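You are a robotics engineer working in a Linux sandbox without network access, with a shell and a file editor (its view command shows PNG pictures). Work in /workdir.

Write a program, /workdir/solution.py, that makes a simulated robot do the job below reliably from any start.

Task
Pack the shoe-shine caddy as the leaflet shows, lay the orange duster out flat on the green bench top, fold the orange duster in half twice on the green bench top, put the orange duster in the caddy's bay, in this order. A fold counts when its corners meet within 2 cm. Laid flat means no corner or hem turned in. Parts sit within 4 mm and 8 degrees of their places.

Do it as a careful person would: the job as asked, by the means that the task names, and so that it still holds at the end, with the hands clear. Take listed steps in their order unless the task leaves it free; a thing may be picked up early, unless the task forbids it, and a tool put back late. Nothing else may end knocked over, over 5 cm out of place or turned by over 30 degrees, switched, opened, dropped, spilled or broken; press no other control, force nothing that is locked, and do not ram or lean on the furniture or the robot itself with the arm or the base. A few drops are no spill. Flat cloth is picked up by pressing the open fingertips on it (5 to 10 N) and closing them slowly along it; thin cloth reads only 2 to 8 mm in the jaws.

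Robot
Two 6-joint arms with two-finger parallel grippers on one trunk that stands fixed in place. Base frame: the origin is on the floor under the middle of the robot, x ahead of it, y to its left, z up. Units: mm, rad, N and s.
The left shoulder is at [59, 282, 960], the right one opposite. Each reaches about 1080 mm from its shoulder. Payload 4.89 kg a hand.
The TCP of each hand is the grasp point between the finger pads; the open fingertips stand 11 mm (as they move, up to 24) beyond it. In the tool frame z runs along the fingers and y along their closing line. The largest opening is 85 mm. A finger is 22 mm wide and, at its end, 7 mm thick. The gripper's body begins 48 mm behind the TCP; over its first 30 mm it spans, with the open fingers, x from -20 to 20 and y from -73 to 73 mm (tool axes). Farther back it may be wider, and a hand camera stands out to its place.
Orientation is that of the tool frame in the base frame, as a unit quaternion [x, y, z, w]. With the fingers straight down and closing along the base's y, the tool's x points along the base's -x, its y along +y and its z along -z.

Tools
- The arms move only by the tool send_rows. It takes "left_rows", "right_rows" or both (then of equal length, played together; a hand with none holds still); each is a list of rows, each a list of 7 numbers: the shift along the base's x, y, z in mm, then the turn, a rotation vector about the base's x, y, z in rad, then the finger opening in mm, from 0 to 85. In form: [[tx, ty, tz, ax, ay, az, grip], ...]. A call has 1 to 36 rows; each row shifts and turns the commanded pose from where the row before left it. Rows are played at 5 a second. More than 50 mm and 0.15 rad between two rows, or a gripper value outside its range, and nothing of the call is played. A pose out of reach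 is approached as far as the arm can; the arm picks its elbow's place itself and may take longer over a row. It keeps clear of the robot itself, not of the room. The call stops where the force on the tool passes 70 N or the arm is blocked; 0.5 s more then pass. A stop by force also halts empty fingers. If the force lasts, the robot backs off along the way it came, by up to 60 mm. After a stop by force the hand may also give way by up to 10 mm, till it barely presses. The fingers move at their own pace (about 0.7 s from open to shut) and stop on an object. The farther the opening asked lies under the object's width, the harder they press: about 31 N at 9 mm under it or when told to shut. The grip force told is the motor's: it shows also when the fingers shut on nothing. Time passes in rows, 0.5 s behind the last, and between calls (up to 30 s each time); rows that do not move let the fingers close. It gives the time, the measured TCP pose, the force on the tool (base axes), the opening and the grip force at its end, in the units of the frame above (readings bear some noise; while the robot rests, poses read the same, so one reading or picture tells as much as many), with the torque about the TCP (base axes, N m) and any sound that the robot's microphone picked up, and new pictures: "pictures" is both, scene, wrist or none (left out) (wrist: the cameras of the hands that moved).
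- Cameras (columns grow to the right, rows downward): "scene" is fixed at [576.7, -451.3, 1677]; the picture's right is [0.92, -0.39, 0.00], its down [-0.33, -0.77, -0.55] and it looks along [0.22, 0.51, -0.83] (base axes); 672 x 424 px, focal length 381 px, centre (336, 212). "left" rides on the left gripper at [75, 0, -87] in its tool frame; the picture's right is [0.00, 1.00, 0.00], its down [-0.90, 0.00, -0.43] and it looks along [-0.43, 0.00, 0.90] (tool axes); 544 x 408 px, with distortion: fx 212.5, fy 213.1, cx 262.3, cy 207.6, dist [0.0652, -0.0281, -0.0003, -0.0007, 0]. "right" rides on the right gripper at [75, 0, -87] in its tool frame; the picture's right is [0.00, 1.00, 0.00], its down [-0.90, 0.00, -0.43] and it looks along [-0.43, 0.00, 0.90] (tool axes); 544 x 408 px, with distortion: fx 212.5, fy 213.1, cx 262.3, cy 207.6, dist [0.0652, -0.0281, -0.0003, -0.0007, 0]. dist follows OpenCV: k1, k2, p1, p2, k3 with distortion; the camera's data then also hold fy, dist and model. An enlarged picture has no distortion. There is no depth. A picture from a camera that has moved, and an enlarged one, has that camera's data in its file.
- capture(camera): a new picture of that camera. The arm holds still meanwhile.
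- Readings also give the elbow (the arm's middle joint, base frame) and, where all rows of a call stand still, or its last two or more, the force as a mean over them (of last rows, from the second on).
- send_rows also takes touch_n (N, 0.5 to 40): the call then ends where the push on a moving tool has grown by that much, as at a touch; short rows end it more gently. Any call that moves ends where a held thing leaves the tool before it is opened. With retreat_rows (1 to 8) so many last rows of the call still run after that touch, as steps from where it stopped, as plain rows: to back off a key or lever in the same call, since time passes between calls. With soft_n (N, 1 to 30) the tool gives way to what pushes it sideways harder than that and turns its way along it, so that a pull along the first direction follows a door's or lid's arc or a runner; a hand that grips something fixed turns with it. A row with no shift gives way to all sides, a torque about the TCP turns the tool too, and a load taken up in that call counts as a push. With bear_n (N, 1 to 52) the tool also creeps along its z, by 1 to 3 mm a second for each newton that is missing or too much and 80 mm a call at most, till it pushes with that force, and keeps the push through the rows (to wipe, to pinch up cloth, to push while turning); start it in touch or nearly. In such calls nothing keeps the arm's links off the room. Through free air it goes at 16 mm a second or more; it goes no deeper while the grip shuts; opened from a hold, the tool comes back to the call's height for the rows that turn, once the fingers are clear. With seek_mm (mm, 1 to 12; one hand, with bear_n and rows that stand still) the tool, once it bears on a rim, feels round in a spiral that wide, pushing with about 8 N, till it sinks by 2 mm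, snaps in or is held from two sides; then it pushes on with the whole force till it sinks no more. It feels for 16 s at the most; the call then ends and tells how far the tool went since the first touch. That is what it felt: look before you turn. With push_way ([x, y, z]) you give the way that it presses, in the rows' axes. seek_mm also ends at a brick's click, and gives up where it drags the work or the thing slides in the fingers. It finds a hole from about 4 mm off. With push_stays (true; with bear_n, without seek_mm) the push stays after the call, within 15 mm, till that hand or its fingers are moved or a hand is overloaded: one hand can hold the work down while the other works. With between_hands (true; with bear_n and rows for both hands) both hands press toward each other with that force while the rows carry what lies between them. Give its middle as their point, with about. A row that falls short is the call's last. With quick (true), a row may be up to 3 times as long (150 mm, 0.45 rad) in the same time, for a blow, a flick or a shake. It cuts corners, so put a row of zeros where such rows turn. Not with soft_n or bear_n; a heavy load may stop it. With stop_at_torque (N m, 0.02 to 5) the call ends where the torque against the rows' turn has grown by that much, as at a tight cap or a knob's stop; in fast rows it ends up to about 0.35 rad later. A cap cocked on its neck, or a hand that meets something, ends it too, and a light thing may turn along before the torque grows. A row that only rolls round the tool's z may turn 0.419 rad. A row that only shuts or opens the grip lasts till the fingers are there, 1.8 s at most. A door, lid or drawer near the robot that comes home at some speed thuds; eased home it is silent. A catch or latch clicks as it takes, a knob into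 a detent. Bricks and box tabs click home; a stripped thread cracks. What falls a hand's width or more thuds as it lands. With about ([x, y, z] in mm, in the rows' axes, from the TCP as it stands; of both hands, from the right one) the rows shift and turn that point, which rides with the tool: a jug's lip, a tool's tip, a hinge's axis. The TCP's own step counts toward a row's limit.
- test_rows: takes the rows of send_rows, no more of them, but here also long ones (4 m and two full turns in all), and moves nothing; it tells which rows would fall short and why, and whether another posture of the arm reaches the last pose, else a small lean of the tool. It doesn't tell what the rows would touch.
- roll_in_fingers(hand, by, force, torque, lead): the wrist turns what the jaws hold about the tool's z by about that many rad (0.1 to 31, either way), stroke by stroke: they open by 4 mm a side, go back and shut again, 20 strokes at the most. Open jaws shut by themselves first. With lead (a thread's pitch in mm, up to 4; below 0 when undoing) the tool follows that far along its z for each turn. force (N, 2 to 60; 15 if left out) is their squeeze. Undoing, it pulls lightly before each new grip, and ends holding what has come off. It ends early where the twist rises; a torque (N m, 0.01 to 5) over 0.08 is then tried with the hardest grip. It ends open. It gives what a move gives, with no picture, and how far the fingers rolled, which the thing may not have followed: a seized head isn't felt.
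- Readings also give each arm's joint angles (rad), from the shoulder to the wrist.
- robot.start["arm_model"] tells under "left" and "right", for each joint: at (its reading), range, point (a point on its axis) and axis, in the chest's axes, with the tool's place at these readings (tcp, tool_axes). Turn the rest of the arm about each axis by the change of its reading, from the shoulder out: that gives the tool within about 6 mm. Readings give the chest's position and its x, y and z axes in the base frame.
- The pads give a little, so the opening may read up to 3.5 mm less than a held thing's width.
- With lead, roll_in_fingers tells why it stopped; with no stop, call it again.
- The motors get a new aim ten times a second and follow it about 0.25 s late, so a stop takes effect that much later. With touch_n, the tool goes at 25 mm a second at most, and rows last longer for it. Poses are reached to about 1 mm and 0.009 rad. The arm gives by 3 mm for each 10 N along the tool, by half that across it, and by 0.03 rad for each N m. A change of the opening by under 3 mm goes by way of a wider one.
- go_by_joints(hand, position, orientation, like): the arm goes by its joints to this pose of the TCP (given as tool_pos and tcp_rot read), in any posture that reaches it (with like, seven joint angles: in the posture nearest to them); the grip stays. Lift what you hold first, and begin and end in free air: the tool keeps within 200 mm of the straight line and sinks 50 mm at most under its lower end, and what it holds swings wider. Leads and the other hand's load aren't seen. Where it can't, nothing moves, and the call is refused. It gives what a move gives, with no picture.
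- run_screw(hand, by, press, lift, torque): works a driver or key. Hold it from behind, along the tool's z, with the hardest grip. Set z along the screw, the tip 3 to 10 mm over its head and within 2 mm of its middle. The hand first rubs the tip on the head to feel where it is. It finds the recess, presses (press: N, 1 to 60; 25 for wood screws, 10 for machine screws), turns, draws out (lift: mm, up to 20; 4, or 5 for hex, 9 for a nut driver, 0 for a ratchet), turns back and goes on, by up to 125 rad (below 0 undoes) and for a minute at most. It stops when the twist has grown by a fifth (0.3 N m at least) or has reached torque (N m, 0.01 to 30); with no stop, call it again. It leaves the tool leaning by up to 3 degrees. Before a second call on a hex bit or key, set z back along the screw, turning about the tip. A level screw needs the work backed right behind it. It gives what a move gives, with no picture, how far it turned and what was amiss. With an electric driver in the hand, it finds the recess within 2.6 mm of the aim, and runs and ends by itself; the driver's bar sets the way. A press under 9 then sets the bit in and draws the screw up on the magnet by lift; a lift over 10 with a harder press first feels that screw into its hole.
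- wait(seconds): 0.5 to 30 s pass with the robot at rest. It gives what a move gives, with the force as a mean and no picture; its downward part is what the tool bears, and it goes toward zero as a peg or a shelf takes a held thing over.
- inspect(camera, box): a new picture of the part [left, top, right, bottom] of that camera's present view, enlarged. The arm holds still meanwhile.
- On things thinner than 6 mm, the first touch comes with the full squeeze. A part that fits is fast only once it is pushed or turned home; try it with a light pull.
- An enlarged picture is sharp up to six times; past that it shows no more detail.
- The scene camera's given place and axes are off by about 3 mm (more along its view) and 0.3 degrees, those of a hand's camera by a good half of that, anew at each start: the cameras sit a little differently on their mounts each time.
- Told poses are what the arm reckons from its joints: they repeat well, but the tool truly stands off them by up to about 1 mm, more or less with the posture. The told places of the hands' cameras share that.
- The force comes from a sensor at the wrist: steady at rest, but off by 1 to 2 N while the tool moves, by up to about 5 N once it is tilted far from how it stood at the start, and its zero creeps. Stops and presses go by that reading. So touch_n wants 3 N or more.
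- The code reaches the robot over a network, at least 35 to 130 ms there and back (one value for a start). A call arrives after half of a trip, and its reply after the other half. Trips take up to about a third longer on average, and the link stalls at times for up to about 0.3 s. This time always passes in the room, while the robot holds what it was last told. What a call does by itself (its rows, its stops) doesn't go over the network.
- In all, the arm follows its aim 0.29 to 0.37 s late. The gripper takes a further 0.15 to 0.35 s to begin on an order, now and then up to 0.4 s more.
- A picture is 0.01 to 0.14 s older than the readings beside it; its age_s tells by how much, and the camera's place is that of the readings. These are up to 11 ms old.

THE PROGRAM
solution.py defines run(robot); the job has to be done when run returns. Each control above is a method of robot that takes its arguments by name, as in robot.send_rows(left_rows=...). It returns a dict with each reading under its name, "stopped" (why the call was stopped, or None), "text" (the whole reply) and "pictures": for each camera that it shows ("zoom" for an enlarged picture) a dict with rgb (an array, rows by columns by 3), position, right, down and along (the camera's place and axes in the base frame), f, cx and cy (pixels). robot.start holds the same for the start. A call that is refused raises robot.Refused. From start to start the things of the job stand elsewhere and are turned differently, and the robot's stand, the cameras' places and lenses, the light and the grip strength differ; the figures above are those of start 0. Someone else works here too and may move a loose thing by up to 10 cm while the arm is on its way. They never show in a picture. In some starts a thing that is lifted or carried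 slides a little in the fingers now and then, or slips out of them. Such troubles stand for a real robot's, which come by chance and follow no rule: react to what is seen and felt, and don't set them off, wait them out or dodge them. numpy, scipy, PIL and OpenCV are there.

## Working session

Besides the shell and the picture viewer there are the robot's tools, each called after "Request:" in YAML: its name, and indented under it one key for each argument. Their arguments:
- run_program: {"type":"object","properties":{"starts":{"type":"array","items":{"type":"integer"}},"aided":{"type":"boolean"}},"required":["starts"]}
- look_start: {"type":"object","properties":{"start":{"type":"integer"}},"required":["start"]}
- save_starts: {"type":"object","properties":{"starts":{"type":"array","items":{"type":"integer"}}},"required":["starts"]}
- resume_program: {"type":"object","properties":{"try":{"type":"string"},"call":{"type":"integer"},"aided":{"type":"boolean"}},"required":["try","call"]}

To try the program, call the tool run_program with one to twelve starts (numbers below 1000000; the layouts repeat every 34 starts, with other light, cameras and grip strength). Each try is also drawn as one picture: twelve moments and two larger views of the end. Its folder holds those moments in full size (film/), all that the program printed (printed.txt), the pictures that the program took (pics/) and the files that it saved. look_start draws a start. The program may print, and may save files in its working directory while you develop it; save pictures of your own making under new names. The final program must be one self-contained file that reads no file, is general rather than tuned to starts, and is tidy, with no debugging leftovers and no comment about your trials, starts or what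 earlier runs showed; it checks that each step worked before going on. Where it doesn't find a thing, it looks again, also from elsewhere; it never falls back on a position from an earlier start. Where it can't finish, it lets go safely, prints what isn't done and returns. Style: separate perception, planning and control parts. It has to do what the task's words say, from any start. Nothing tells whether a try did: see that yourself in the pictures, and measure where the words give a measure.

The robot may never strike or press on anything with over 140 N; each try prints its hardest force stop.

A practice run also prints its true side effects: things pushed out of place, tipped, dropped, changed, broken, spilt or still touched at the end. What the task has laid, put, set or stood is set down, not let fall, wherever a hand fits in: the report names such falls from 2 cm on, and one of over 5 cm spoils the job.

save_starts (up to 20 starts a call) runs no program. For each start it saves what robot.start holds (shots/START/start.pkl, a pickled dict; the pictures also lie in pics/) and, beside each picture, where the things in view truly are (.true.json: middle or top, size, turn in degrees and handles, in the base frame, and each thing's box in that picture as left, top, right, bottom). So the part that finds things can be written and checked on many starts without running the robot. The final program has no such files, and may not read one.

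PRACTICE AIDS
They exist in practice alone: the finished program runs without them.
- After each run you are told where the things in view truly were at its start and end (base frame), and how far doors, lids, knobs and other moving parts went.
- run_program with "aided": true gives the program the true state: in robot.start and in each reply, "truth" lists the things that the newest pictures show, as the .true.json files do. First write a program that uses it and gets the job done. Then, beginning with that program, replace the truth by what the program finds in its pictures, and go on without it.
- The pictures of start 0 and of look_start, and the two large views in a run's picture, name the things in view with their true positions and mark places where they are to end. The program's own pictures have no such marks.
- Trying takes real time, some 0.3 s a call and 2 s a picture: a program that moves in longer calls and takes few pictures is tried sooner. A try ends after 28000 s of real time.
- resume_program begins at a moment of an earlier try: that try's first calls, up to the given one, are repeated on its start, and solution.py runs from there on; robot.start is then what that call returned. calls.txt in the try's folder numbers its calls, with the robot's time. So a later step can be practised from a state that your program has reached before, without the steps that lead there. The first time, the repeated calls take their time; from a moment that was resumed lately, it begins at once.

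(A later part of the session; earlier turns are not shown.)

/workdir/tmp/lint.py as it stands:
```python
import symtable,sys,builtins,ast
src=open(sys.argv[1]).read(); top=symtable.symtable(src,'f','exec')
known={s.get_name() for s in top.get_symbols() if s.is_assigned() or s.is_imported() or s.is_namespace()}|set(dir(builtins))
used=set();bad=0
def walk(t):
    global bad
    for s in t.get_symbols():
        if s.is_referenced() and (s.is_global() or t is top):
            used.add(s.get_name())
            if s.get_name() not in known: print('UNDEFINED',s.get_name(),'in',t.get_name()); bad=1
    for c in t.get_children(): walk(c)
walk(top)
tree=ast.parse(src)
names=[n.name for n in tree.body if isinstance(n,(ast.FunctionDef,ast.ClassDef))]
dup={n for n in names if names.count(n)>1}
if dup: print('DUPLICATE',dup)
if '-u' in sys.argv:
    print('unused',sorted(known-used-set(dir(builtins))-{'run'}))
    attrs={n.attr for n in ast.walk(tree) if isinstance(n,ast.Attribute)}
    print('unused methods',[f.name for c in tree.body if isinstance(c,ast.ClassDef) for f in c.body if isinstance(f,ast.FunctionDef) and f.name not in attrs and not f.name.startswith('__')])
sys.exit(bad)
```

View /workdir/tmp/a.png

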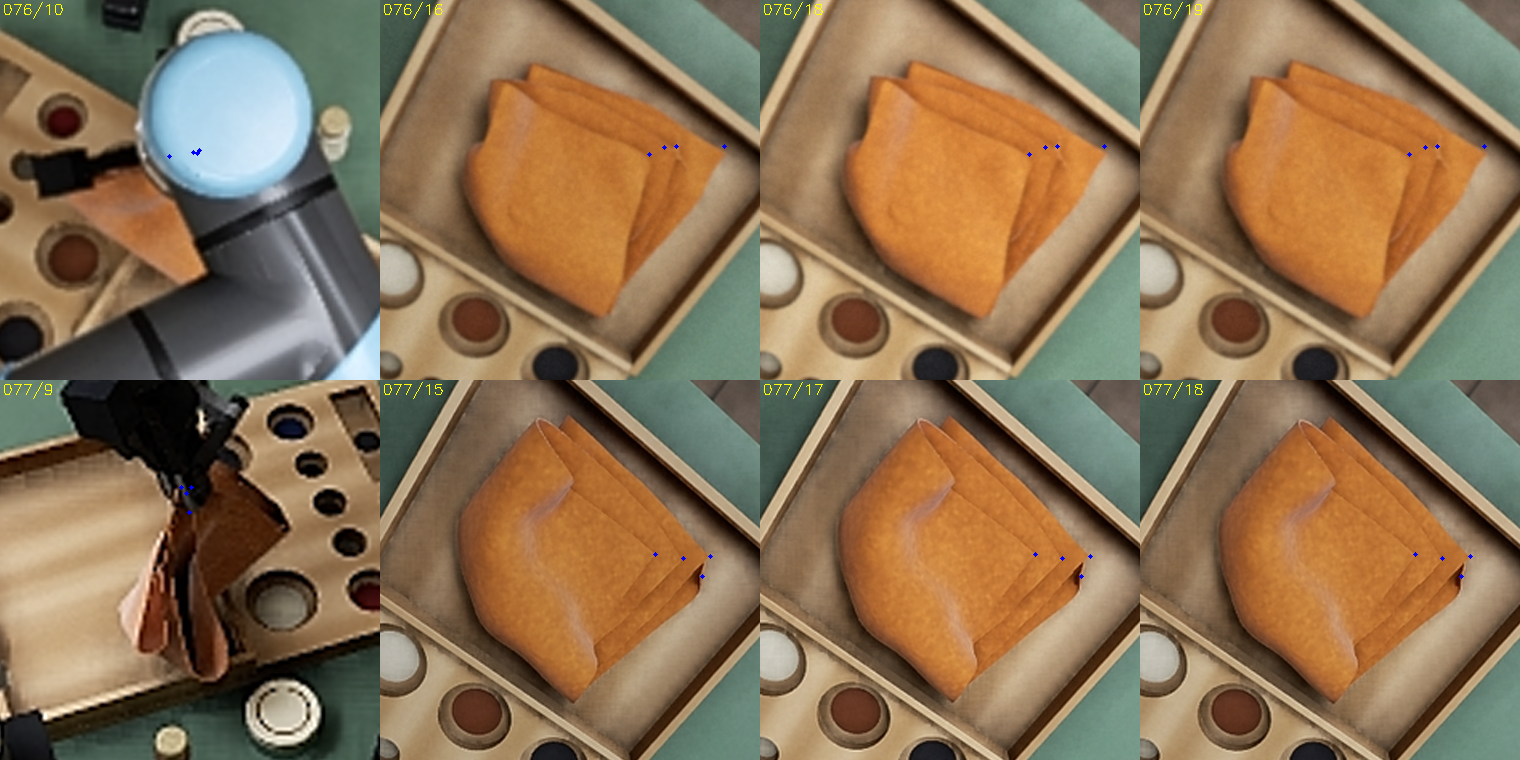

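```bash
cd /workdir; wc -l src/*.py exp/*.py; cat mk.sh; ls runs | tail -20
```

```text
    19 src/a_head.py
   233 src/b_geom.py
   107 src/b_shapes.py
   145 src/c1_see.py
   244 src/c2_things.py
   239 src/c3_cloth.py
    75 src/d_arm.py
   352 src/e_plan.py
   355 src/f_cloth_plan.py
    99 src/g_control.py
   145 src/h_work.py
   192 src/i_pack.py
   309 src/j_cloth.py
    37 exp/c0.py
     8 exp/c1.py
    29 exp/cl.py
    67 exp/core0.py
    34 exp/dev.py
    10 exp/e1.py
    13 exp/e2.py
    17 exp/e3.py
    25 exp/e4.py
    44 exp/e5.py
    13 exp/e6.py
    25 exp/e7.py
    11 exp/e8.py
    49 exp/f1.py
    31 exp/pk.py
    18 exp/rs.py
    30 exp/v.py
    15 exp/x1.py
  2990 total
#!/bin/bash
# mk.sh exp/file... : build an experiment as solution.py
cd /workdir; cat src/[a-y]*.py exp/dev.py "$@" > solution.py; python3 tmp/lint.py solution.py && echo built
067_start14
067_start16
067_start17
067_start2
067_start3
067_start4
067_start5
067_start6
067_start7
067_start9
068_start7
069_start10
070_start7
071_start10
072_start7
073_start10
074_start7
075_start10
076_start7
077_start10
```

```bash
cd /workdir; cat src/f_cloth_plan.py
```

```text
# ======================================================================================
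# Planning: the duster
# ======================================================================================

SIDES = {"left": 1.0, "right": -1.0}
CLOTH_Z = BENCH_Z + 2
ROLL_TILL = 24.0


def fingers_at(arm, point, yaw, width=0.0, lean=(0.0, 0.0), level=False):
    """The pose with the fingertips at a point, leant outward no more than the reach asks for; or None.
    With level, it leans only so that both fingertips stay equally high."""
    outward = unit((point - arm.base)[:2])
    way = heading(yaw) * np.sign(heading(yaw) @ outward) if level else outward
    for extra in np.arange(0, 0.62 if level else 1.1, 0.05):
        pose = Pose(np.zeros(3), yaw, lean + extra * way)
        low_corner = FINGER_HALF * abs(pose.rot[2, 0]) * UP
        pose = pose.moved(point + low_corner - fingertip(width) * pose.rot[:, 2])
        if arm.reaches(pose) and arm.solve(pose)[0][2] > 0.42:
            return pose
    return None


def tip_of(pose, width=0.0):
    return pose.pos + fingertip(width) * pose.rot[:, 2]


def paths_are_clear(arms, scene, paths, width, margin=4.0):
    """Whether hands that go through their poses in step keep clear of each other and of the things."""
    if any(pose is None for path in paths.values() for pose in path):
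        return False
    fixed = [(frame, piece) for frame, piece in scene.things() + scene.room() + [TRUNK] if piece not in (BENCH_TOP, BAY)]
    for poses in zip(*paths.values()):
        poses = dict(zip(paths, poses))
        for hand, pose in poses.items():
            second = arms[other(hand)]
            pieces = arm_pieces(second, poses.get(other(hand)) or parked_pose(second, scene))
            crowded = np.linalg.norm((pose.pos - second.base)[:2]) < 315
            if crowded or clearance(arms[hand], pose, width, fixed + pieces) < margin:
                return False
    return True


def leaning_cost(paths):
    return sum(max(pose.lean @ pose.lean for pose in path) for path in paths.values())


@dataclass(frozen=True, eq=False)
class Pinch:
    """A hold on the duster: the jaws close along `inward`, from a hem or fold at `edge` into the cloth."""
    edge: np.ndarray
    inward: np.ndarray
    opening: float = 36.0
    outside: float = 0.0  # how far beyond the edge the outer pad comes down
    force: float = 7.0
    step: float = 0.0  # how much lower the outer fingertip has to be, to touch the bench beside a stack
    z: float = CLOTH_Z

    def roll(self, opening):
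        return self.step / (max(opening, ROLL_TILL) + 7)

    @property
    def taken(self):
        """The length of cloth that ends up between the pads."""
        return self.opening - self.outside

    def poses(self, arm):
        """The poses that set the open fingertips on it, the camera on one side or the other."""
        point = at(self.edge + (self.opening / 2 - self.outside) * self.inward, self.z)
        yaws = (wound(arm, Pose(point, angle_of(self.inward) + turn)).yaw for turn in (np.pi / 2, -np.pi / 2))
        poses = (fingers_at(arm, point, yaw, self.opening, self.roll(self.opening) * self.inward, True) for yaw in yaws)
        return [pose for pose in poses if pose and hover(arm, pose)]


@dataclass
class Handling:
    """One hand or two pinch the duster and take it along their paths."""
    pinches: dict
    grips: dict
    paths: dict
    cost: float

    @property
    def force(self):
        return max(pinch.force for pinch in self.pinches.values())

    @property
    def way(self):
        return next(iter(self.pinches.values())).inward


def by_ease(plans):
    return sorted(filter(None, plans), key=lambda plan: plan.cost)


def easiest(plans):
    return next(iter(by_ease(plans)), None)


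def best_handling(arms, scene, pinches, paths_for, width=0.0, near=None):
    """The easiest way to take these pinches along paths_for(grips), or None. It may be told where the hands are."""
    handlings = []
    for poses in itertools.product(*(pinch.poses(arms[hand]) for hand, pinch in pinches.items())):
        grips = dict(zip(pinches, poses))
        paths = paths_for(grips)
        whole = {hand: [hover(arms[hand], grips[hand]), grips[hand], *paths[hand]] for hand in grips}
        if paths_are_clear(arms, scene, whole, max(width, *(pinch.opening for pinch in pinches.values()))):
            cost = sum(6 * grips[hand].lean @ grips[hand].lean + max(strain(arms[hand], pose) for pose in path) / 8
                       + (near[hand].turn_to(grips[hand]) + np.linalg.norm(near[hand].pos - grips[hand].pos) / 300 if near else 0)
                       for hand, path in whole.items())
            handlings.append(Handling(pinches, grips, paths, cost + leaning_cost(paths)))
    return easiest(handlings)


@dataclass(frozen=True, eq=False)
class Site:
    """A free square of the bench, on which the duster is drawn out."""
    middle: np.ndarray
    yaw: float

    # Where the fingertips pass as they draw it toward the robot: ahead of the middle, and over the bench.
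    DRAW = ((185, 285), (110, 215), (30, 130), (-50, 55), (-110, 14))

    def point(self, ahead, left, height):
        return at(self.middle + turn2(self.yaw) @ (ahead, left), BENCH_Z + height)

    def paths(self, arms, yaws, span, stations):
        """Each hand's poses through some stations, the two a span apart."""
        return {hand: [fingers_at(arms[hand], self.point(ahead, SIDES[hand] * span / 2, height), yaw)
                       for ahead, height in stations] for hand, yaw in yaws.items()}


def find_sites(arms, scene, near):
    """Sites that both hands can work on, the best first; those beside `near` are liked better."""
    half = DUSTER_SIDE / 2
    rim = Prism(half, half, 0, 0).rim(0)[:, :2]
    rim = np.linspace(rim, np.roll(rim, 1, 0), 7).reshape(-1, 2)
    roomy = []
    for middle in Grid(scene.bench + half, scene.bench + BENCH_SIZE - half, 25.0).points(0)[..., :2].reshape(-1, 2):
        for yaw in (-0.5, -0.25, 0.0, 0.25, 0.5) if abs(middle[1]) < 520 and 400 < middle[0] < 900 else ():
            points = middle + rim @ turn2(yaw).T
            if scene.on_bench(points, 40).all():
                points = np.c_[points, np.full(len(points), BENCH_Z + 10)]
                room = min(piece.distance(into(frame, points)).min() for frame, piece in scene.things())
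                if room > 35:
                    roomy.append((Site(middle, yaw), room))

    def cost(site, room):
        far = max(np.linalg.norm((site.point(half, SIDES[hand] * half, 0) - arms[hand].base)[:2]) for hand in HANDS)
        close = min(np.linalg.norm((site.point(-half, y, 0) - arm.base)[:2]) for arm in arms.values() for y in (-half, 0, half))
        across = scene.side_of(site.middle) != scene.side_of(near)
        return ((max(far - 840, 0) / 100) ** 2 + (max(370 - close, 0) / 50) ** 2 + (max(90 - room, 0) / 50) ** 2
                + 1.5 * across + site.yaw ** 2)

    def workable(site):
        yaws = {hand: site.yaw - SIDES[hand] * np.pi / 2 for hand in HANDS}
        return paths_are_clear(arms, scene, site.paths(arms, yaws, DUSTER_SIDE, site.DRAW), 40, 15)

    def within_reach(site):
        corners = {hand: site.point(half + 10, SIDES[hand] * half, 0)[:2] for hand in HANDS}
        return all(Pinch(corner, unit(site.middle - corner)).poses(arms[hand]) for hand, corner in corners.items())

    sites = [site for site, _ in sorted(roomy, key=lambda one: cost(*one))]
    return filter(workable, itertools.chain(filter(within_reach, sites), sites))


def corner_pinches(corner, toward):
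    """Pinches at a corner, the best first, each with the way of the hem that leads from it toward a point."""
    if corner.before @ corner.after > 0.5 or corner.score < 0.15:
        along = left_of(corner.inward) * np.sign(left_of(corner.inward) @ (toward - corner.tip))
        return [(Pinch(corner.tip, corner.inward, opening), along) for opening in (44.0, 54.0)]
    hems = [turn2(turn) @ corner.inward for turn in (np.pi / 4, -np.pi / 4)]
    inward, along = sorted(hems, key=lambda hem: hem @ (toward - corner.tip))
    pinches = (Pinch(corner.tip + ALONG_HEM * along, inward), Pinch(corner.tip, corner.inward, 44.0),
               Pinch(corner.tip + ALONG_HEM * inward, along))
    return [(pinch, along) for pinch in pinches]


def plan_spread(arms, scene, site, left, right, misses):
    """Lift the duster by two corners till it hangs over the site, and draw it out there.
    A hand that has missed a corner tries another pinch."""
    pinches, hems = {}, {}
    for hand, corner, second in (("left", left, right), ("right", right, left)):
        within_reach = [one for one in corner_pinches(corner, second.tip) if one[0].poses(arms[hand])]
        if not within_reach:
            return None
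        pinches[hand], hems[hand] = within_reach[misses[hand] % len(within_reach)]

    def paths_for(grips):
        tips = {hand: tip_of(pose)[:2] for hand, pose in grips.items()}
        middle, line = (tips["left"] + tips["right"]) / 2, tips["left"] - tips["right"]
        turn = wrap(site.yaw + np.pi / 2 - angle_of(line))
        turns = {hand: turn + wrap(angle_of(line) - angle_of(-SIDES[hand] * hems[hand])) for hand in HANDS}
        goal = site.point(site.DRAW[0][0], 0, 0)[:2]
        lift = {hand: [fingers_at(arms[hand], at(middle + share * (goal - middle) + SIDES[hand] * turn2(share * turn) @ line / 2,
                                                 BENCH_Z + height), grips[hand].yaw + share * turns[hand])
                       for share, height in ((0, 60), (0.1, 200), (0.3, 290), (0.55, 300), (0.8, 300))] for hand in HANDS}
        draw = site.paths(arms, {hand: grips[hand].yaw + turns[hand] for hand in HANDS}, np.linalg.norm(line), site.DRAW)
        return {hand: lift[hand] + draw[hand] for hand in HANDS}

    return best_handling(arms, scene, pinches, paths_for)


def pair_promise(duster, a, b):
    """How likely two tips are to be the ends of one hem, and to leave the duster flat when spread."""
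    distance = np.linalg.norm(a.tip - b.tip)
    if distance < 95:
        return 0.0
    ends = [np.linalg.norm(duster.outline - corner.tip, axis=1).argmin() for corner in (a, b)]
    around = abs(wrap(ends[0] - ends[1], len(duster.outline)))
    one_hem = abs(around - DUSTER_SIDE) < 25 and distance > 0.85 * around
    return ((0.06 + a.score) * (0.06 + b.score) * min(distance / 180, 1.0)
            * (3.0 if one_hem else 0.05 if distance > DUSTER_SIDE + 15 else 1.0))


def plan_spreads(arms, scene, site, duster, misses):
    """Two-handed spreads that can be done, the most promising first. The far corners are liked best:
    they trailed in the last spread, and to draw the duster out by them turns it over."""
    def promise(a, b):
        trailing = np.clip(((a.tip + b.tip) / 2 - duster.middle) @ heading(site.yaw) / 130, -1, 1)
        return pair_promise(duster, a, b) * (1 + 0.4 * unit(a.tip - b.tip) @ across) * (8.0 if duster.open else 2.0) ** trailing

    across = left_of(heading(site.yaw))
    pairs = [(a, b) for a, b in itertools.permutations(duster.corners[:8], 2)
             if unit(a.tip - b.tip) @ across > -0.3 and promise(a, b) > 0]
    pairs.sort(key=lambda pair: -promise(*pair))
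    beside = scene.side_of(duster.middle) == scene.side_of(site.middle)
    return filter(None, (plan_spread(arms, scene, site, *pair, misses) for pair in pairs[:24] if beside))


def plan_move(arms, scene, site, pinch):
    """Take the duster up with one hand and draw it out over the site, passing over the bay if need be."""
    def handling(hand, aside):
        points = [at(pinch.edge, BENCH_Z + 80), at(pinch.edge, BENCH_Z + 330)]
        sides = scene.side_of(pinch.edge), scene.side_of(site.middle)
        if sides[0] != sides[1]:
            points += [out_of(scene.caddy, (-120, 190 * side, 400)) for side in (sides[0], 0, sides[1])]
        points += [site.point(ahead, aside * SIDES[hand], height) for ahead, height in ((70, 370), (20, 230), (-40, 110), (-110, 14))]
        pans = np.array([angle_of(point - arms[hand].base) for point in points])
        return best_handling(arms, scene, {hand: pinch}, lambda grips: {
            hand: [fingers_at(arms[hand], point, grips[hand].yaw + pan) for point, pan in zip(points, pans - pans[0])]})

    return easiest(handling(hand, aside) for hand in HANDS for aside in (0, 70))


def plan_lowering(arms, scene, site, hand, start):
    """Poses that lay down what hangs from a hand: on the site if it can, else close by, else none."""
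    tip = tip_of(start)
    inward = unit((arms[hand].base - tip)[:2])
    goals = [site.point(-60, aside * SIDES[hand], 0) for aside in (0, 70, 130)] + [tip[:2] + 60 * inward, tip]
    paths = ([fingers_at(arms[hand], at(xy, z), start.yaw) for xy, z in
              (((tip[:2] + goal[:2]) / 2, tip[2]), (goal, BENCH_Z + 70), (goal, scene.floor_at(goal) + 14))] for goal in goals)
    return next((path for path in paths if paths_are_clear(arms, scene, {hand: path}, 40)), [start])


STROKE = dict(shut=12.0, wide=84.0, clear=2.0, force=6.0)


def plan_strokes(arms, scene, rims, outward, near=None, z=CLOTH_Z):
    """Each hand holds the duster down with one fingertip while the other, just clear of it,
    strokes what is curled up or turned in out to a point of the rim; or None."""
    shut, wide = STROKE["shut"], STROKE["wide"]
    pinches = {hand: Pinch(rim, -outward, shut, shut - wide, STROKE["force"], step=-STROKE["clear"], z=z)
               for hand, rim in rims.items()}
    shift = at((wide - shut) / 2 * outward, fingertip(wide) - fingertip(shut))
    return best_handling(arms, scene, pinches, lambda grips: {hand: [grip.moved(shift)] for hand, grip in grips.items()}, wide, near)


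def plan_stroke(arms, scene, rim, outward, z=CLOTH_Z, near=None):
    """One stroke by either hand, aslant if need be; or None."""
    plans = (easiest(plan_strokes(arms, scene, {hand: rim}, turn2(slant) @ outward, near, z) for hand in HANDS)
             for slant in (0, 0.4, -0.4, 0.8, -0.8))
    return next(filter(None, plans), None)


def plan_turn(arms, scene, pinches, length, style):
    """Turn the pinched hem over like a page, to lie so far from where it is; or None."""
    def path(hand, grip):
        pinch = pinches[hand]
        radius = length / 2 - pinch.taken
        for share in np.linspace(0, 1, 9)[1:]:
            ahead = length / 2 - radius * np.cos(np.pi * share) - style["short"] * share
            height = style["low"] * share + style["high"] * radius * np.sin(np.pi * share)
            yield fingers_at(arms[hand], at(pinch.edge + ahead * pinch.inward, CLOTH_Z + height), grip.yaw,
                             lean=-style["pitch"] * share * pinch.inward)

    return best_handling(arms, scene, pinches, lambda grips: {hand: list(path(hand, grip)) for hand, grip in grips.items()})


FIRST = dict(opening=36.0, pitch=0.0, low=10.0, short=12.0, high=0.8)


def plan_first_fold(arms, scene, site, duster):
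    """Both hands take the far corners over to the near ones, or else the other way.
    It is done in a way that leaves the second fold within reach; or None."""
    def handling(tips, hands):
        along, way = unit(tips[1] - tips[0]), unit(tips[2] + tips[3] - tips[0] - tips[1])
        edges = tips[0] + ALONG_HEM * along, tips[1] - ALONG_HEM * along
        return plan_turn(arms, scene, {hand: Pinch(edge, way, FIRST["opening"]) for hand, edge in zip(hands, edges)}, DUSTER_SIDE, FIRST)

    def leads_on(fold):
        halved = Duster.oblong(duster.middle + DUSTER_SIDE / 4 * fold.way, fold.way, DUSTER_SIDE / 2, DUSTER_SIDE)
        return any(plan_second_folds(arms, scene, halved, -fold.way))

    folds = by_ease(handling(np.roll(duster.tips, first, 0), hands) for first in range(4) for hands in (HANDS, HANDS[::-1]))
    return next((fold for sense in (-1, 1) for fold in folds
                 if sense * fold.way @ heading(site.yaw) > 0.7 and leads_on(fold)), None)


TURN = dict(opening=57.0, outside=5.0, force=14.0, pitch=0.8, low=12.0, short=5.0, high=0.85, shift=12.0, step=2.0)


def plan_second_folds(arms, scene, duster, spine):
    """One hand takes both layers at a short end and turns it over.
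    Gives the ways to do so that leave the bay within reach, the easiest first."""
    def handling(hand, start, end):
        pinch = Pinch(start + TURN["shift"] * spine, unit(end - start), TURN["opening"], TURN["outside"], TURN["force"], step=TURN["step"])
        return plan_turn(arms, scene, {hand: pinch}, np.linalg.norm(end - start), TURN)

    def leads_on(fold):
        packet = Duster.oblong(duster.middle + DUSTER_SIDE / 4 * fold.way, spine, DUSTER_SIDE / 2, DUSTER_SIDE / 2)
        return plan_stow(arms, scene, packet, fold.way - spine)

    ends = duster.side_middles[int(duster.sides[1] < duster.sides[0])::2]
    return filter(leads_on, by_ease(easiest(handling(hand, *pair) for hand in HANDS) for pair in (ends, ends[::-1])))


STOW = dict(slant=1.0, opening=50.0, outside=6.0, force=12.0, step=3.0, flip=-1, end=12.0, pitch=0.7, short=0.0)


def plan_stow(arms, scene, duster, loose):
    """Pinch the folded duster where its four corners meet, on the side `loose`, carry it to the bay and draw it
    out there, square to the walls. It is turned over by that, so that the tips that the jaws crease lie on top."""
    middle = duster.tips.mean(0)
    tip = duster.tips[(duster.tips @ loose).argmax()]
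    pinch = Pinch(tip, unit(middle - tip), STOW["opening"], STOW["outside"], STOW["force"], step=STOW["step"])
    held = tip + pinch.taken * pinch.inward
    hanging = ((duster.outline - held) @ pinch.inward).max()

    def handling(hand, turn):
        back = STOW["flip"] * turn2(turn) @ pinch.inward
        end = out_of(scene.caddy, at(BAY.middle, 0))[:2] + ((held - middle) @ pinch.inward + STOW["short"]) * back
        draw = [at(end + STOW["slant"] * min(height - STOW["end"], hanging) * back, BENCH_Z + CADDY_FLOOR + height)
                for height in (hanging + 75, hanging + 9, hanging / 2, STOW["end"])]
        lift = [at(held + ahead * pinch.inward, BENCH_Z + z)
                for ahead, z in ((5, 30), (0.3 * hanging, hanging), (0.3 * hanging, hanging + 90))]
        stations = [(point, 0) for point in lift] + [((lift[-1] + draw[0]) / 2, 0.5)] + [(point, 1) for point in draw]
        return best_handling(arms, scene, {hand: pinch}, lambda grips: {
            hand: [fingers_at(arms[hand], point, grips[hand].yaw + share * turn, lean=STOW["pitch"] * share * back)
                   for point, share in stations]})

    turns = wrap(yaw_of(scene.caddy) + np.arange(4) * np.pi / 2 - angle_of(duster.tips[1] - duster.tips[0]))
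    return easiest(handling(hand, turn) for hand in HANDS for turn in turns)
```

```bash
cd /workdir; cat src/j_cloth.py
```

```text
# ======================================================================================
# The job: the duster
# ======================================================================================

class ClothHands:
    """What the hands do with cloth: pinch, carry, release, wipe and pat."""

    def __init__(self, place):
        self.place, self.hands, self.arms = place, place.hands, place.arms
        self.misses = dict.fromkeys(HANDS, 0)  # pinches in a row that each hand has lost

    def press_down(self, openings, force, **options):
        for _ in range(3):
            self.hands.work_jaws({hand: [opening] * 4 for hand, opening in openings.items()},
                                 bear_n=force, push_way=DOWN, **options)
            if min(self.hands.force(hand)[2] for hand in openings) > 0.6 * force:
                break

    def set_on(self, handling):
        """Bring the fingertips down on the cloth, and press."""
        hands, grips = self.hands, handling.grips
        openings = {hand: pinch.opening for hand, pinch in handling.pinches.items()}
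        self.place.bring({hand: hover(self.arms[hand], grip) for hand, grip in grips.items()}, max(openings.values()))
        hands.move({hand: [grip.moved(25 * UP)] for hand, grip in grips.items()}, opening=openings)
        hands.move({hand: [grip.moved(3 * UP)] for hand, grip in grips.items()}, step=8, touch_n=10)
        self.press_down(openings, handling.force)

    def slide_jaws(self, handling, last, step):
        """Change the openings while pressing down. The inner fingertips stay where they are."""
        count = 1 + int(min(abs(pinch.opening - last) for pinch in handling.pinches.values()) / step)
        rows = {}
        for hand, pinch in handling.pinches.items():
            widths = np.linspace(pinch.opening, last, count)
            rows[hand] = np.array([[*pinch.inward * (a - b) / 2, fingertip(b) - fingertip(a),
                                    *left_of(pinch.inward) * (pinch.roll(a) - pinch.roll(b)), 0, b]
                                   for a, b in zip(widths, widths[1:])])
        self.hands.send(rows, bear_n=handling.force, push_way=DOWN)

    def take(self, handling):
        """Press the open fingertips on the cloth and close them along it."""
        hands, grips = self.hands, handling.grips
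        note("plan", None, handling)
        self.set_on(handling)
        self.slide_jaws(handling, 9.0, 3.3)
        hands.work_jaws({hand: [0] for hand in grips})
        for _ in range(3):
            if min(hands.squeeze(hand) for hand in grips) < 12:
                hands.send({hand: np.tile([0, 0, 0.4, 0, 0, 0, 0], (4, 1)) for hand in grips})
        note("pinched", None, handling)
        self.check_hold(grips)

    def stroke(self, handling):
        if handling:
            self.set_on(handling)
            self.slide_jaws(handling, STROKE["wide"], 6.0)
            self.draw_back(handling.grips)

    def stroke_on(self, rims, outward, z=CLOTH_Z):
        """Stroke out what the hands have just let go."""
        self.stroke(plan_strokes(self.arms, self.place.scene, rims, outward, {hand: self.hands.pose(hand) for hand in rims}, z))

    def stroke_out(self, rim, outward, depth, z=CLOTH_Z):
        """Stroke out a flap that falls short of a point of the rim by so much."""
        for back in (0,) if depth < 27 else (min(2 * depth - 45, 35), 0):
            near = {hand: self.hands.pose(hand) for hand in HANDS}
            self.stroke(plan_stroke(self.arms, self.place.scene, rim - back * outward, outward, z, near))

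    def holds(self, hand):
        return self.hands.opening[hand] == 0 and self.hands.width(hand) > 0.8

    def check_hold(self, hands):
        empty = [hand for hand in hands if not self.holds(hand)]
        for hand in empty:
            self.misses[hand] += 1
        if empty:
            raise Trouble("it is not in the jaws")

    def carry(self, paths, step=35):
        try:
            self.place.follow(paths, step=step, rest=2)
        finally:
            self.check_hold(paths)

    def draw_back(self, hands):
        """Draw the fingers back along themselves."""
        poses = {hand: self.hands.pose(hand) for hand in hands}
        self.hands.move({hand: [pose.moved(-50 * pose.rot[:, 2])] for hand, pose in poses.items()}, step=17)

    def release(self, hands):
        self.hands.work_jaws({hand: [27, 27] for hand in hands})
        self.draw_back(hands)

    def unpinch(self, handling):
        """Open the jaws as they were closed, so that the ruck between them lies down again, and lift them."""
        hands, rows = self.hands, {}
        for hand, pinch in handling.pinches.items():
            inward = turn2(hands.pose(hand).yaw - handling.grips[hand].yaw) @ pinch.inward
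            rows[hand] = np.array([[*-inward * pinch.opening / 8, 0, 0, 0, 0, share * pinch.opening]
                                   for share in (0.3, 0.55, 0.8, 1.05)])
        hands.send(rows)
        hands.move({hand: [hands.pose(hand).moved(30 * UP)] for hand in rows}, step=15)
        for hand in rows:
            self.place.rise(hand, 60)

    def let_go(self, site):
        """Set down whatever the jaws still hold, and lift the hands clear."""
        hands = self.hands
        if holding := [hand for hand in HANDS if self.holds(hand)]:
            hand = max(holding, key=hands.width)
            hands.work_jaws({other(hand): [40, 40]})
            if hands.pose(hand).pos[2] > BENCH_Z + 70:
                self.place.rise(other(hand), 60)
                self.place.park(other(hand))
                hands.move({hand: plan_lowering(self.arms, self.place.scene, site, hand, hands.pose(hand))}, step=35, rest=2)
        hands.work_jaws({hand: [40, 40] for hand in HANDS})
        for hand in HANDS:
            if hands.pose(hand).pos[2] < BENCH_Z + 100:
                self.place.rise(hand, 80)


class Folder:
    """Lays the duster flat, folds it twice and puts it in the bay."""

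    ROUNDS, SPREADS = 5, 24

    def __init__(self, place):
        self.place, self.hands, self.scene, self.arms = place, place.hands, place.scene, place.arms
        self.cloth = ClothHands(place)
        self.expected = out_of(self.scene.caddy, (-30, 290, 0))[:2]
        self.site = None
        self.chance = np.random.default_rng(0)

    def look(self, thickness=2.0):
        """Find the duster, first where it should be."""
        spots = [self.expected] + [out_of(self.scene.caddy, (x, y, 0))[:2] for x, y in
                                   ((-30, 290), (-30, -290), (-60, 0), (-30, 560), (220, 400), (-30, -480), (220, -380))]
        for spot in spots:
            for distance in (420, 490):
                hand = self.place.nearer_hand(spot)
                aim = spot + 0.1 * distance * unit(self.arms[hand].base[:2] - spot)
                sights = self.place.look(hand, aim, distance) or self.place.look(other(hand), aim, distance)
                duster = find_duster(sights[0], self.scene, self.scene.floor_at(spot) + thickness) if sights else None
                if duster is None:
                    break
                self.expected = spot = duster.middle
                if duster.whole or distance > 420:
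                    note("seen", None, duster)
                    return duster
        raise Trouble("the duster is not to be seen")

    def recover(self, trouble):
        print(f"duster: {trouble}; looking again")
        self.cloth.let_go(self.site)

    def stretch(self, yaws, station):
        """Draw the hands apart till the cloth between them is taut; gives their span then."""
        hands, site = self.hands, self.site
        across = at(left_of(heading(site.yaw)), 0)

        def span():
            return (tip_of(hands.pose("left")) - tip_of(hands.pose("right"))) @ across

        def pull():
            return (hands.force("right") - hands.force("left")) @ across / 2

        slack = pull()
        for _ in range(6):
            paths = site.paths(self.arms, yaws, min(span() + 90, 375), [station])
            if span() > 370 or not paths_are_clear(self.arms, self.scene, paths, 0):
                break
            hands.move(paths, step=2.5, touch_n=3)
            hands.work_jaws({hand: [0, 0, 0] for hand in HANDS})
            self.cloth.check_hold(HANDS)
            if pull() - slack > 1.5:
                return span() - (pull() - slack - 1.0) / 0.6
        return span()

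    def spread(self, handling):
        site, cloth = self.site, self.cloth
        cloth.take(handling)
        cloth.carry({hand: path[:1 - len(site.DRAW)] for hand, path in handling.paths.items()})
        self.expected, cloth.misses = site.middle, dict.fromkeys(HANDS, 0)
        yaws = {hand: path[-1].yaw for hand, path in handling.paths.items()}
        span = self.stretch(yaws, site.DRAW[0])
        draws = (site.paths(self.arms, yaws, width, site.DRAW) for width in np.arange(span, 90, -20))
        planned = {hand: path[-len(site.DRAW):] for hand, path in handling.paths.items()}
        cloth.carry(next((paths for paths in draws if paths_are_clear(self.arms, self.scene, paths, 30)), planned))
        outward = -heading(site.yaw)
        rims = {hand: tip_of(self.hands.pose(hand))[:2] + 42 * outward for hand in HANDS}
        cloth.release(HANDS)
        if span > 200:
            cloth.stroke_on(rims, outward)

    def move_over(self, duster):
        """Take the duster up by some spot of its edge, and draw it out over the site."""
        outline = duster.outline
        for tried, i in enumerate(self.chance.integers(len(outline), size=40)):
            inward = left_of(unit(outline[(i + 12) % len(outline)] - outline[i - 12]))
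            edge = outline[i] + 1.5 * max(tried - 10, 0) * inward
            pinch = Pinch(edge, inward, 50.0, z=self.scene.floor_at(edge) + 2)
            if handling := plan_move(self.arms, self.scene, self.site, pinch):
                self.cloth.take(handling)
                self.cloth.carry(handling.paths)
                self.cloth.unpinch(handling)
                self.expected = self.site.middle
                return
        raise Trouble("it can't be taken up")

    def smooth_out(self, duster):
        """Stroke out the hems and corners that are turned in on top, as the near ones always are.
        What is tucked under comes on top when the duster is turned over."""
        for _ in range(2):
            flaws = [flaw for flaw in duster.flaws if flaw.depth > FLAT] if FLAT < duster.turned_in < 30 else []
            if not flaws or not all(flaw.way @ heading(self.site.yaw) < -0.3 or duster.flap_shows(flaw)
                                    for flaw in flaws if flaw.depth > max(flaw.depth for flaw in flaws) - 1):
                break
            flaw = max(flaws, key=lambda flaw: flaw.depth - 4 * flaw.way @ heading(self.site.yaw))
            note("flaw", None, flaw, self.site)
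            for rim, depth in flaw.spots:
                if depth > 0.7 * FLAT:
                    self.cloth.stroke_out(rim, flaw.way, depth)
            duster = self.look()
        return duster

    def flatten(self):
        """Spread and wipe the duster till it lies flat; gives the plan of its first fold."""
        best, stale = 0.0, 0
        for count in range(self.SPREADS):
            duster = self.look()
            self.site = self.site or next(find_sites(self.arms, self.scene, duster.middle), None)
            if self.site is None:
                raise Trouble("there is no room to lay the duster out")
            try:
                duster = self.smooth_out(duster)
                if duster.turned_in <= FLAT + max(count - 10, 0) / 2 and (fold := plan_first_fold(self.arms, self.scene, self.site, duster)):
                    return fold
                best, stale = (duster.share, 0) if duster.share > min(best + 0.03, 0.85) else (best, stale + 1)
                spreads = list(itertools.islice(plan_spreads(self.arms, self.scene, self.site, duster, self.cloth.misses), 2))
                if spreads and stale < 4:
                    self.spread(spreads[-1 if stale == 2 else 0])
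                else:
                    best = 0.0
                    self.move_over(duster)
            except Trouble as trouble:
                self.recover(trouble)
        raise Trouble("the duster does not lie flat")

    def neaten(self, way, length, thickness):
        """Stroke out what is turned back at the side that has just been folded a way, and check the fold."""
        for last in (False, False, False, True):
            duster = self.look(thickness)
            note("neaten", None, duster, way, length, self)
            if duster.misfit(length, DUSTER_SIDE / 2) > 25:
                break
            rims, outward = duster.lanes(way)
            curls = [duster.curl(rim, outward) for rim in rims]
            if max(curls) < (20 if last else 14):
                return duster
            for rim, curl in zip(rims, curls):
                if curl >= 14 and not last:
                    self.cloth.stroke_out(rim, outward, curl, BENCH_Z + thickness)
        raise Trouble("it is not folded neatly")

    def fold_once(self, fold):
        self.cloth.take(fold)
        self.cloth.carry(fold.paths, step=25)
        self.cloth.release(HANDS)
        self.cloth.stroke_on({hand: pinch.edge + DUSTER_SIDE * pinch.inward for hand, pinch in fold.pinches.items()}, fold.way, CLOTH_Z + 1)
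        self.expected = self.expected + DUSTER_SIDE / 4 * fold.way
        return self.neaten(fold.way, DUSTER_SIDE, 4)

    def fold_again(self, duster, spine):
        """Fold the halved duster across its spine; gives how it lies then, and the way that its end was turned."""
        fold = next(plan_second_folds(self.arms, self.scene, duster, spine), None)
        if fold is None:
            raise Trouble("the second fold is out of reach")
        self.cloth.take(fold)
        self.cloth.carry(fold.paths, step=25)
        note("laid", None, fold)
        self.cloth.release(fold.paths)
        note("turned", None, fold, spine)
        self.expected = self.expected + DUSTER_SIDE / 4 * fold.way
        return self.neaten(fold.way, DUSTER_SIDE / 2, 8), fold.way

    def stow(self, duster, way, spine):
        handling = plan_stow(self.arms, self.scene, duster, way - spine)
        if handling is None:
            raise Trouble("there is no way to the bay")
        self.cloth.take(handling)
        self.cloth.carry(handling.paths, step=25)
        note("laid", None, handling)
        self.cloth.unpinch(handling)
        self.expected = out_of(self.scene.caddy, at(BAY.middle, 0))[:2]
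        duster = self.look(8)
        note("stowed", None, handling, duster, self, way, spine)

    def finish(self):
        for _ in range(self.ROUNDS):
            fold = self.flatten()
            note("flat")
            try:
                self.stow(*self.fold_again(self.fold_once(fold), -fold.way), -fold.way)
                return
            except Trouble as trouble:
                self.recover(trouble)
        raise Trouble("the duster is not folded in the bay")
```

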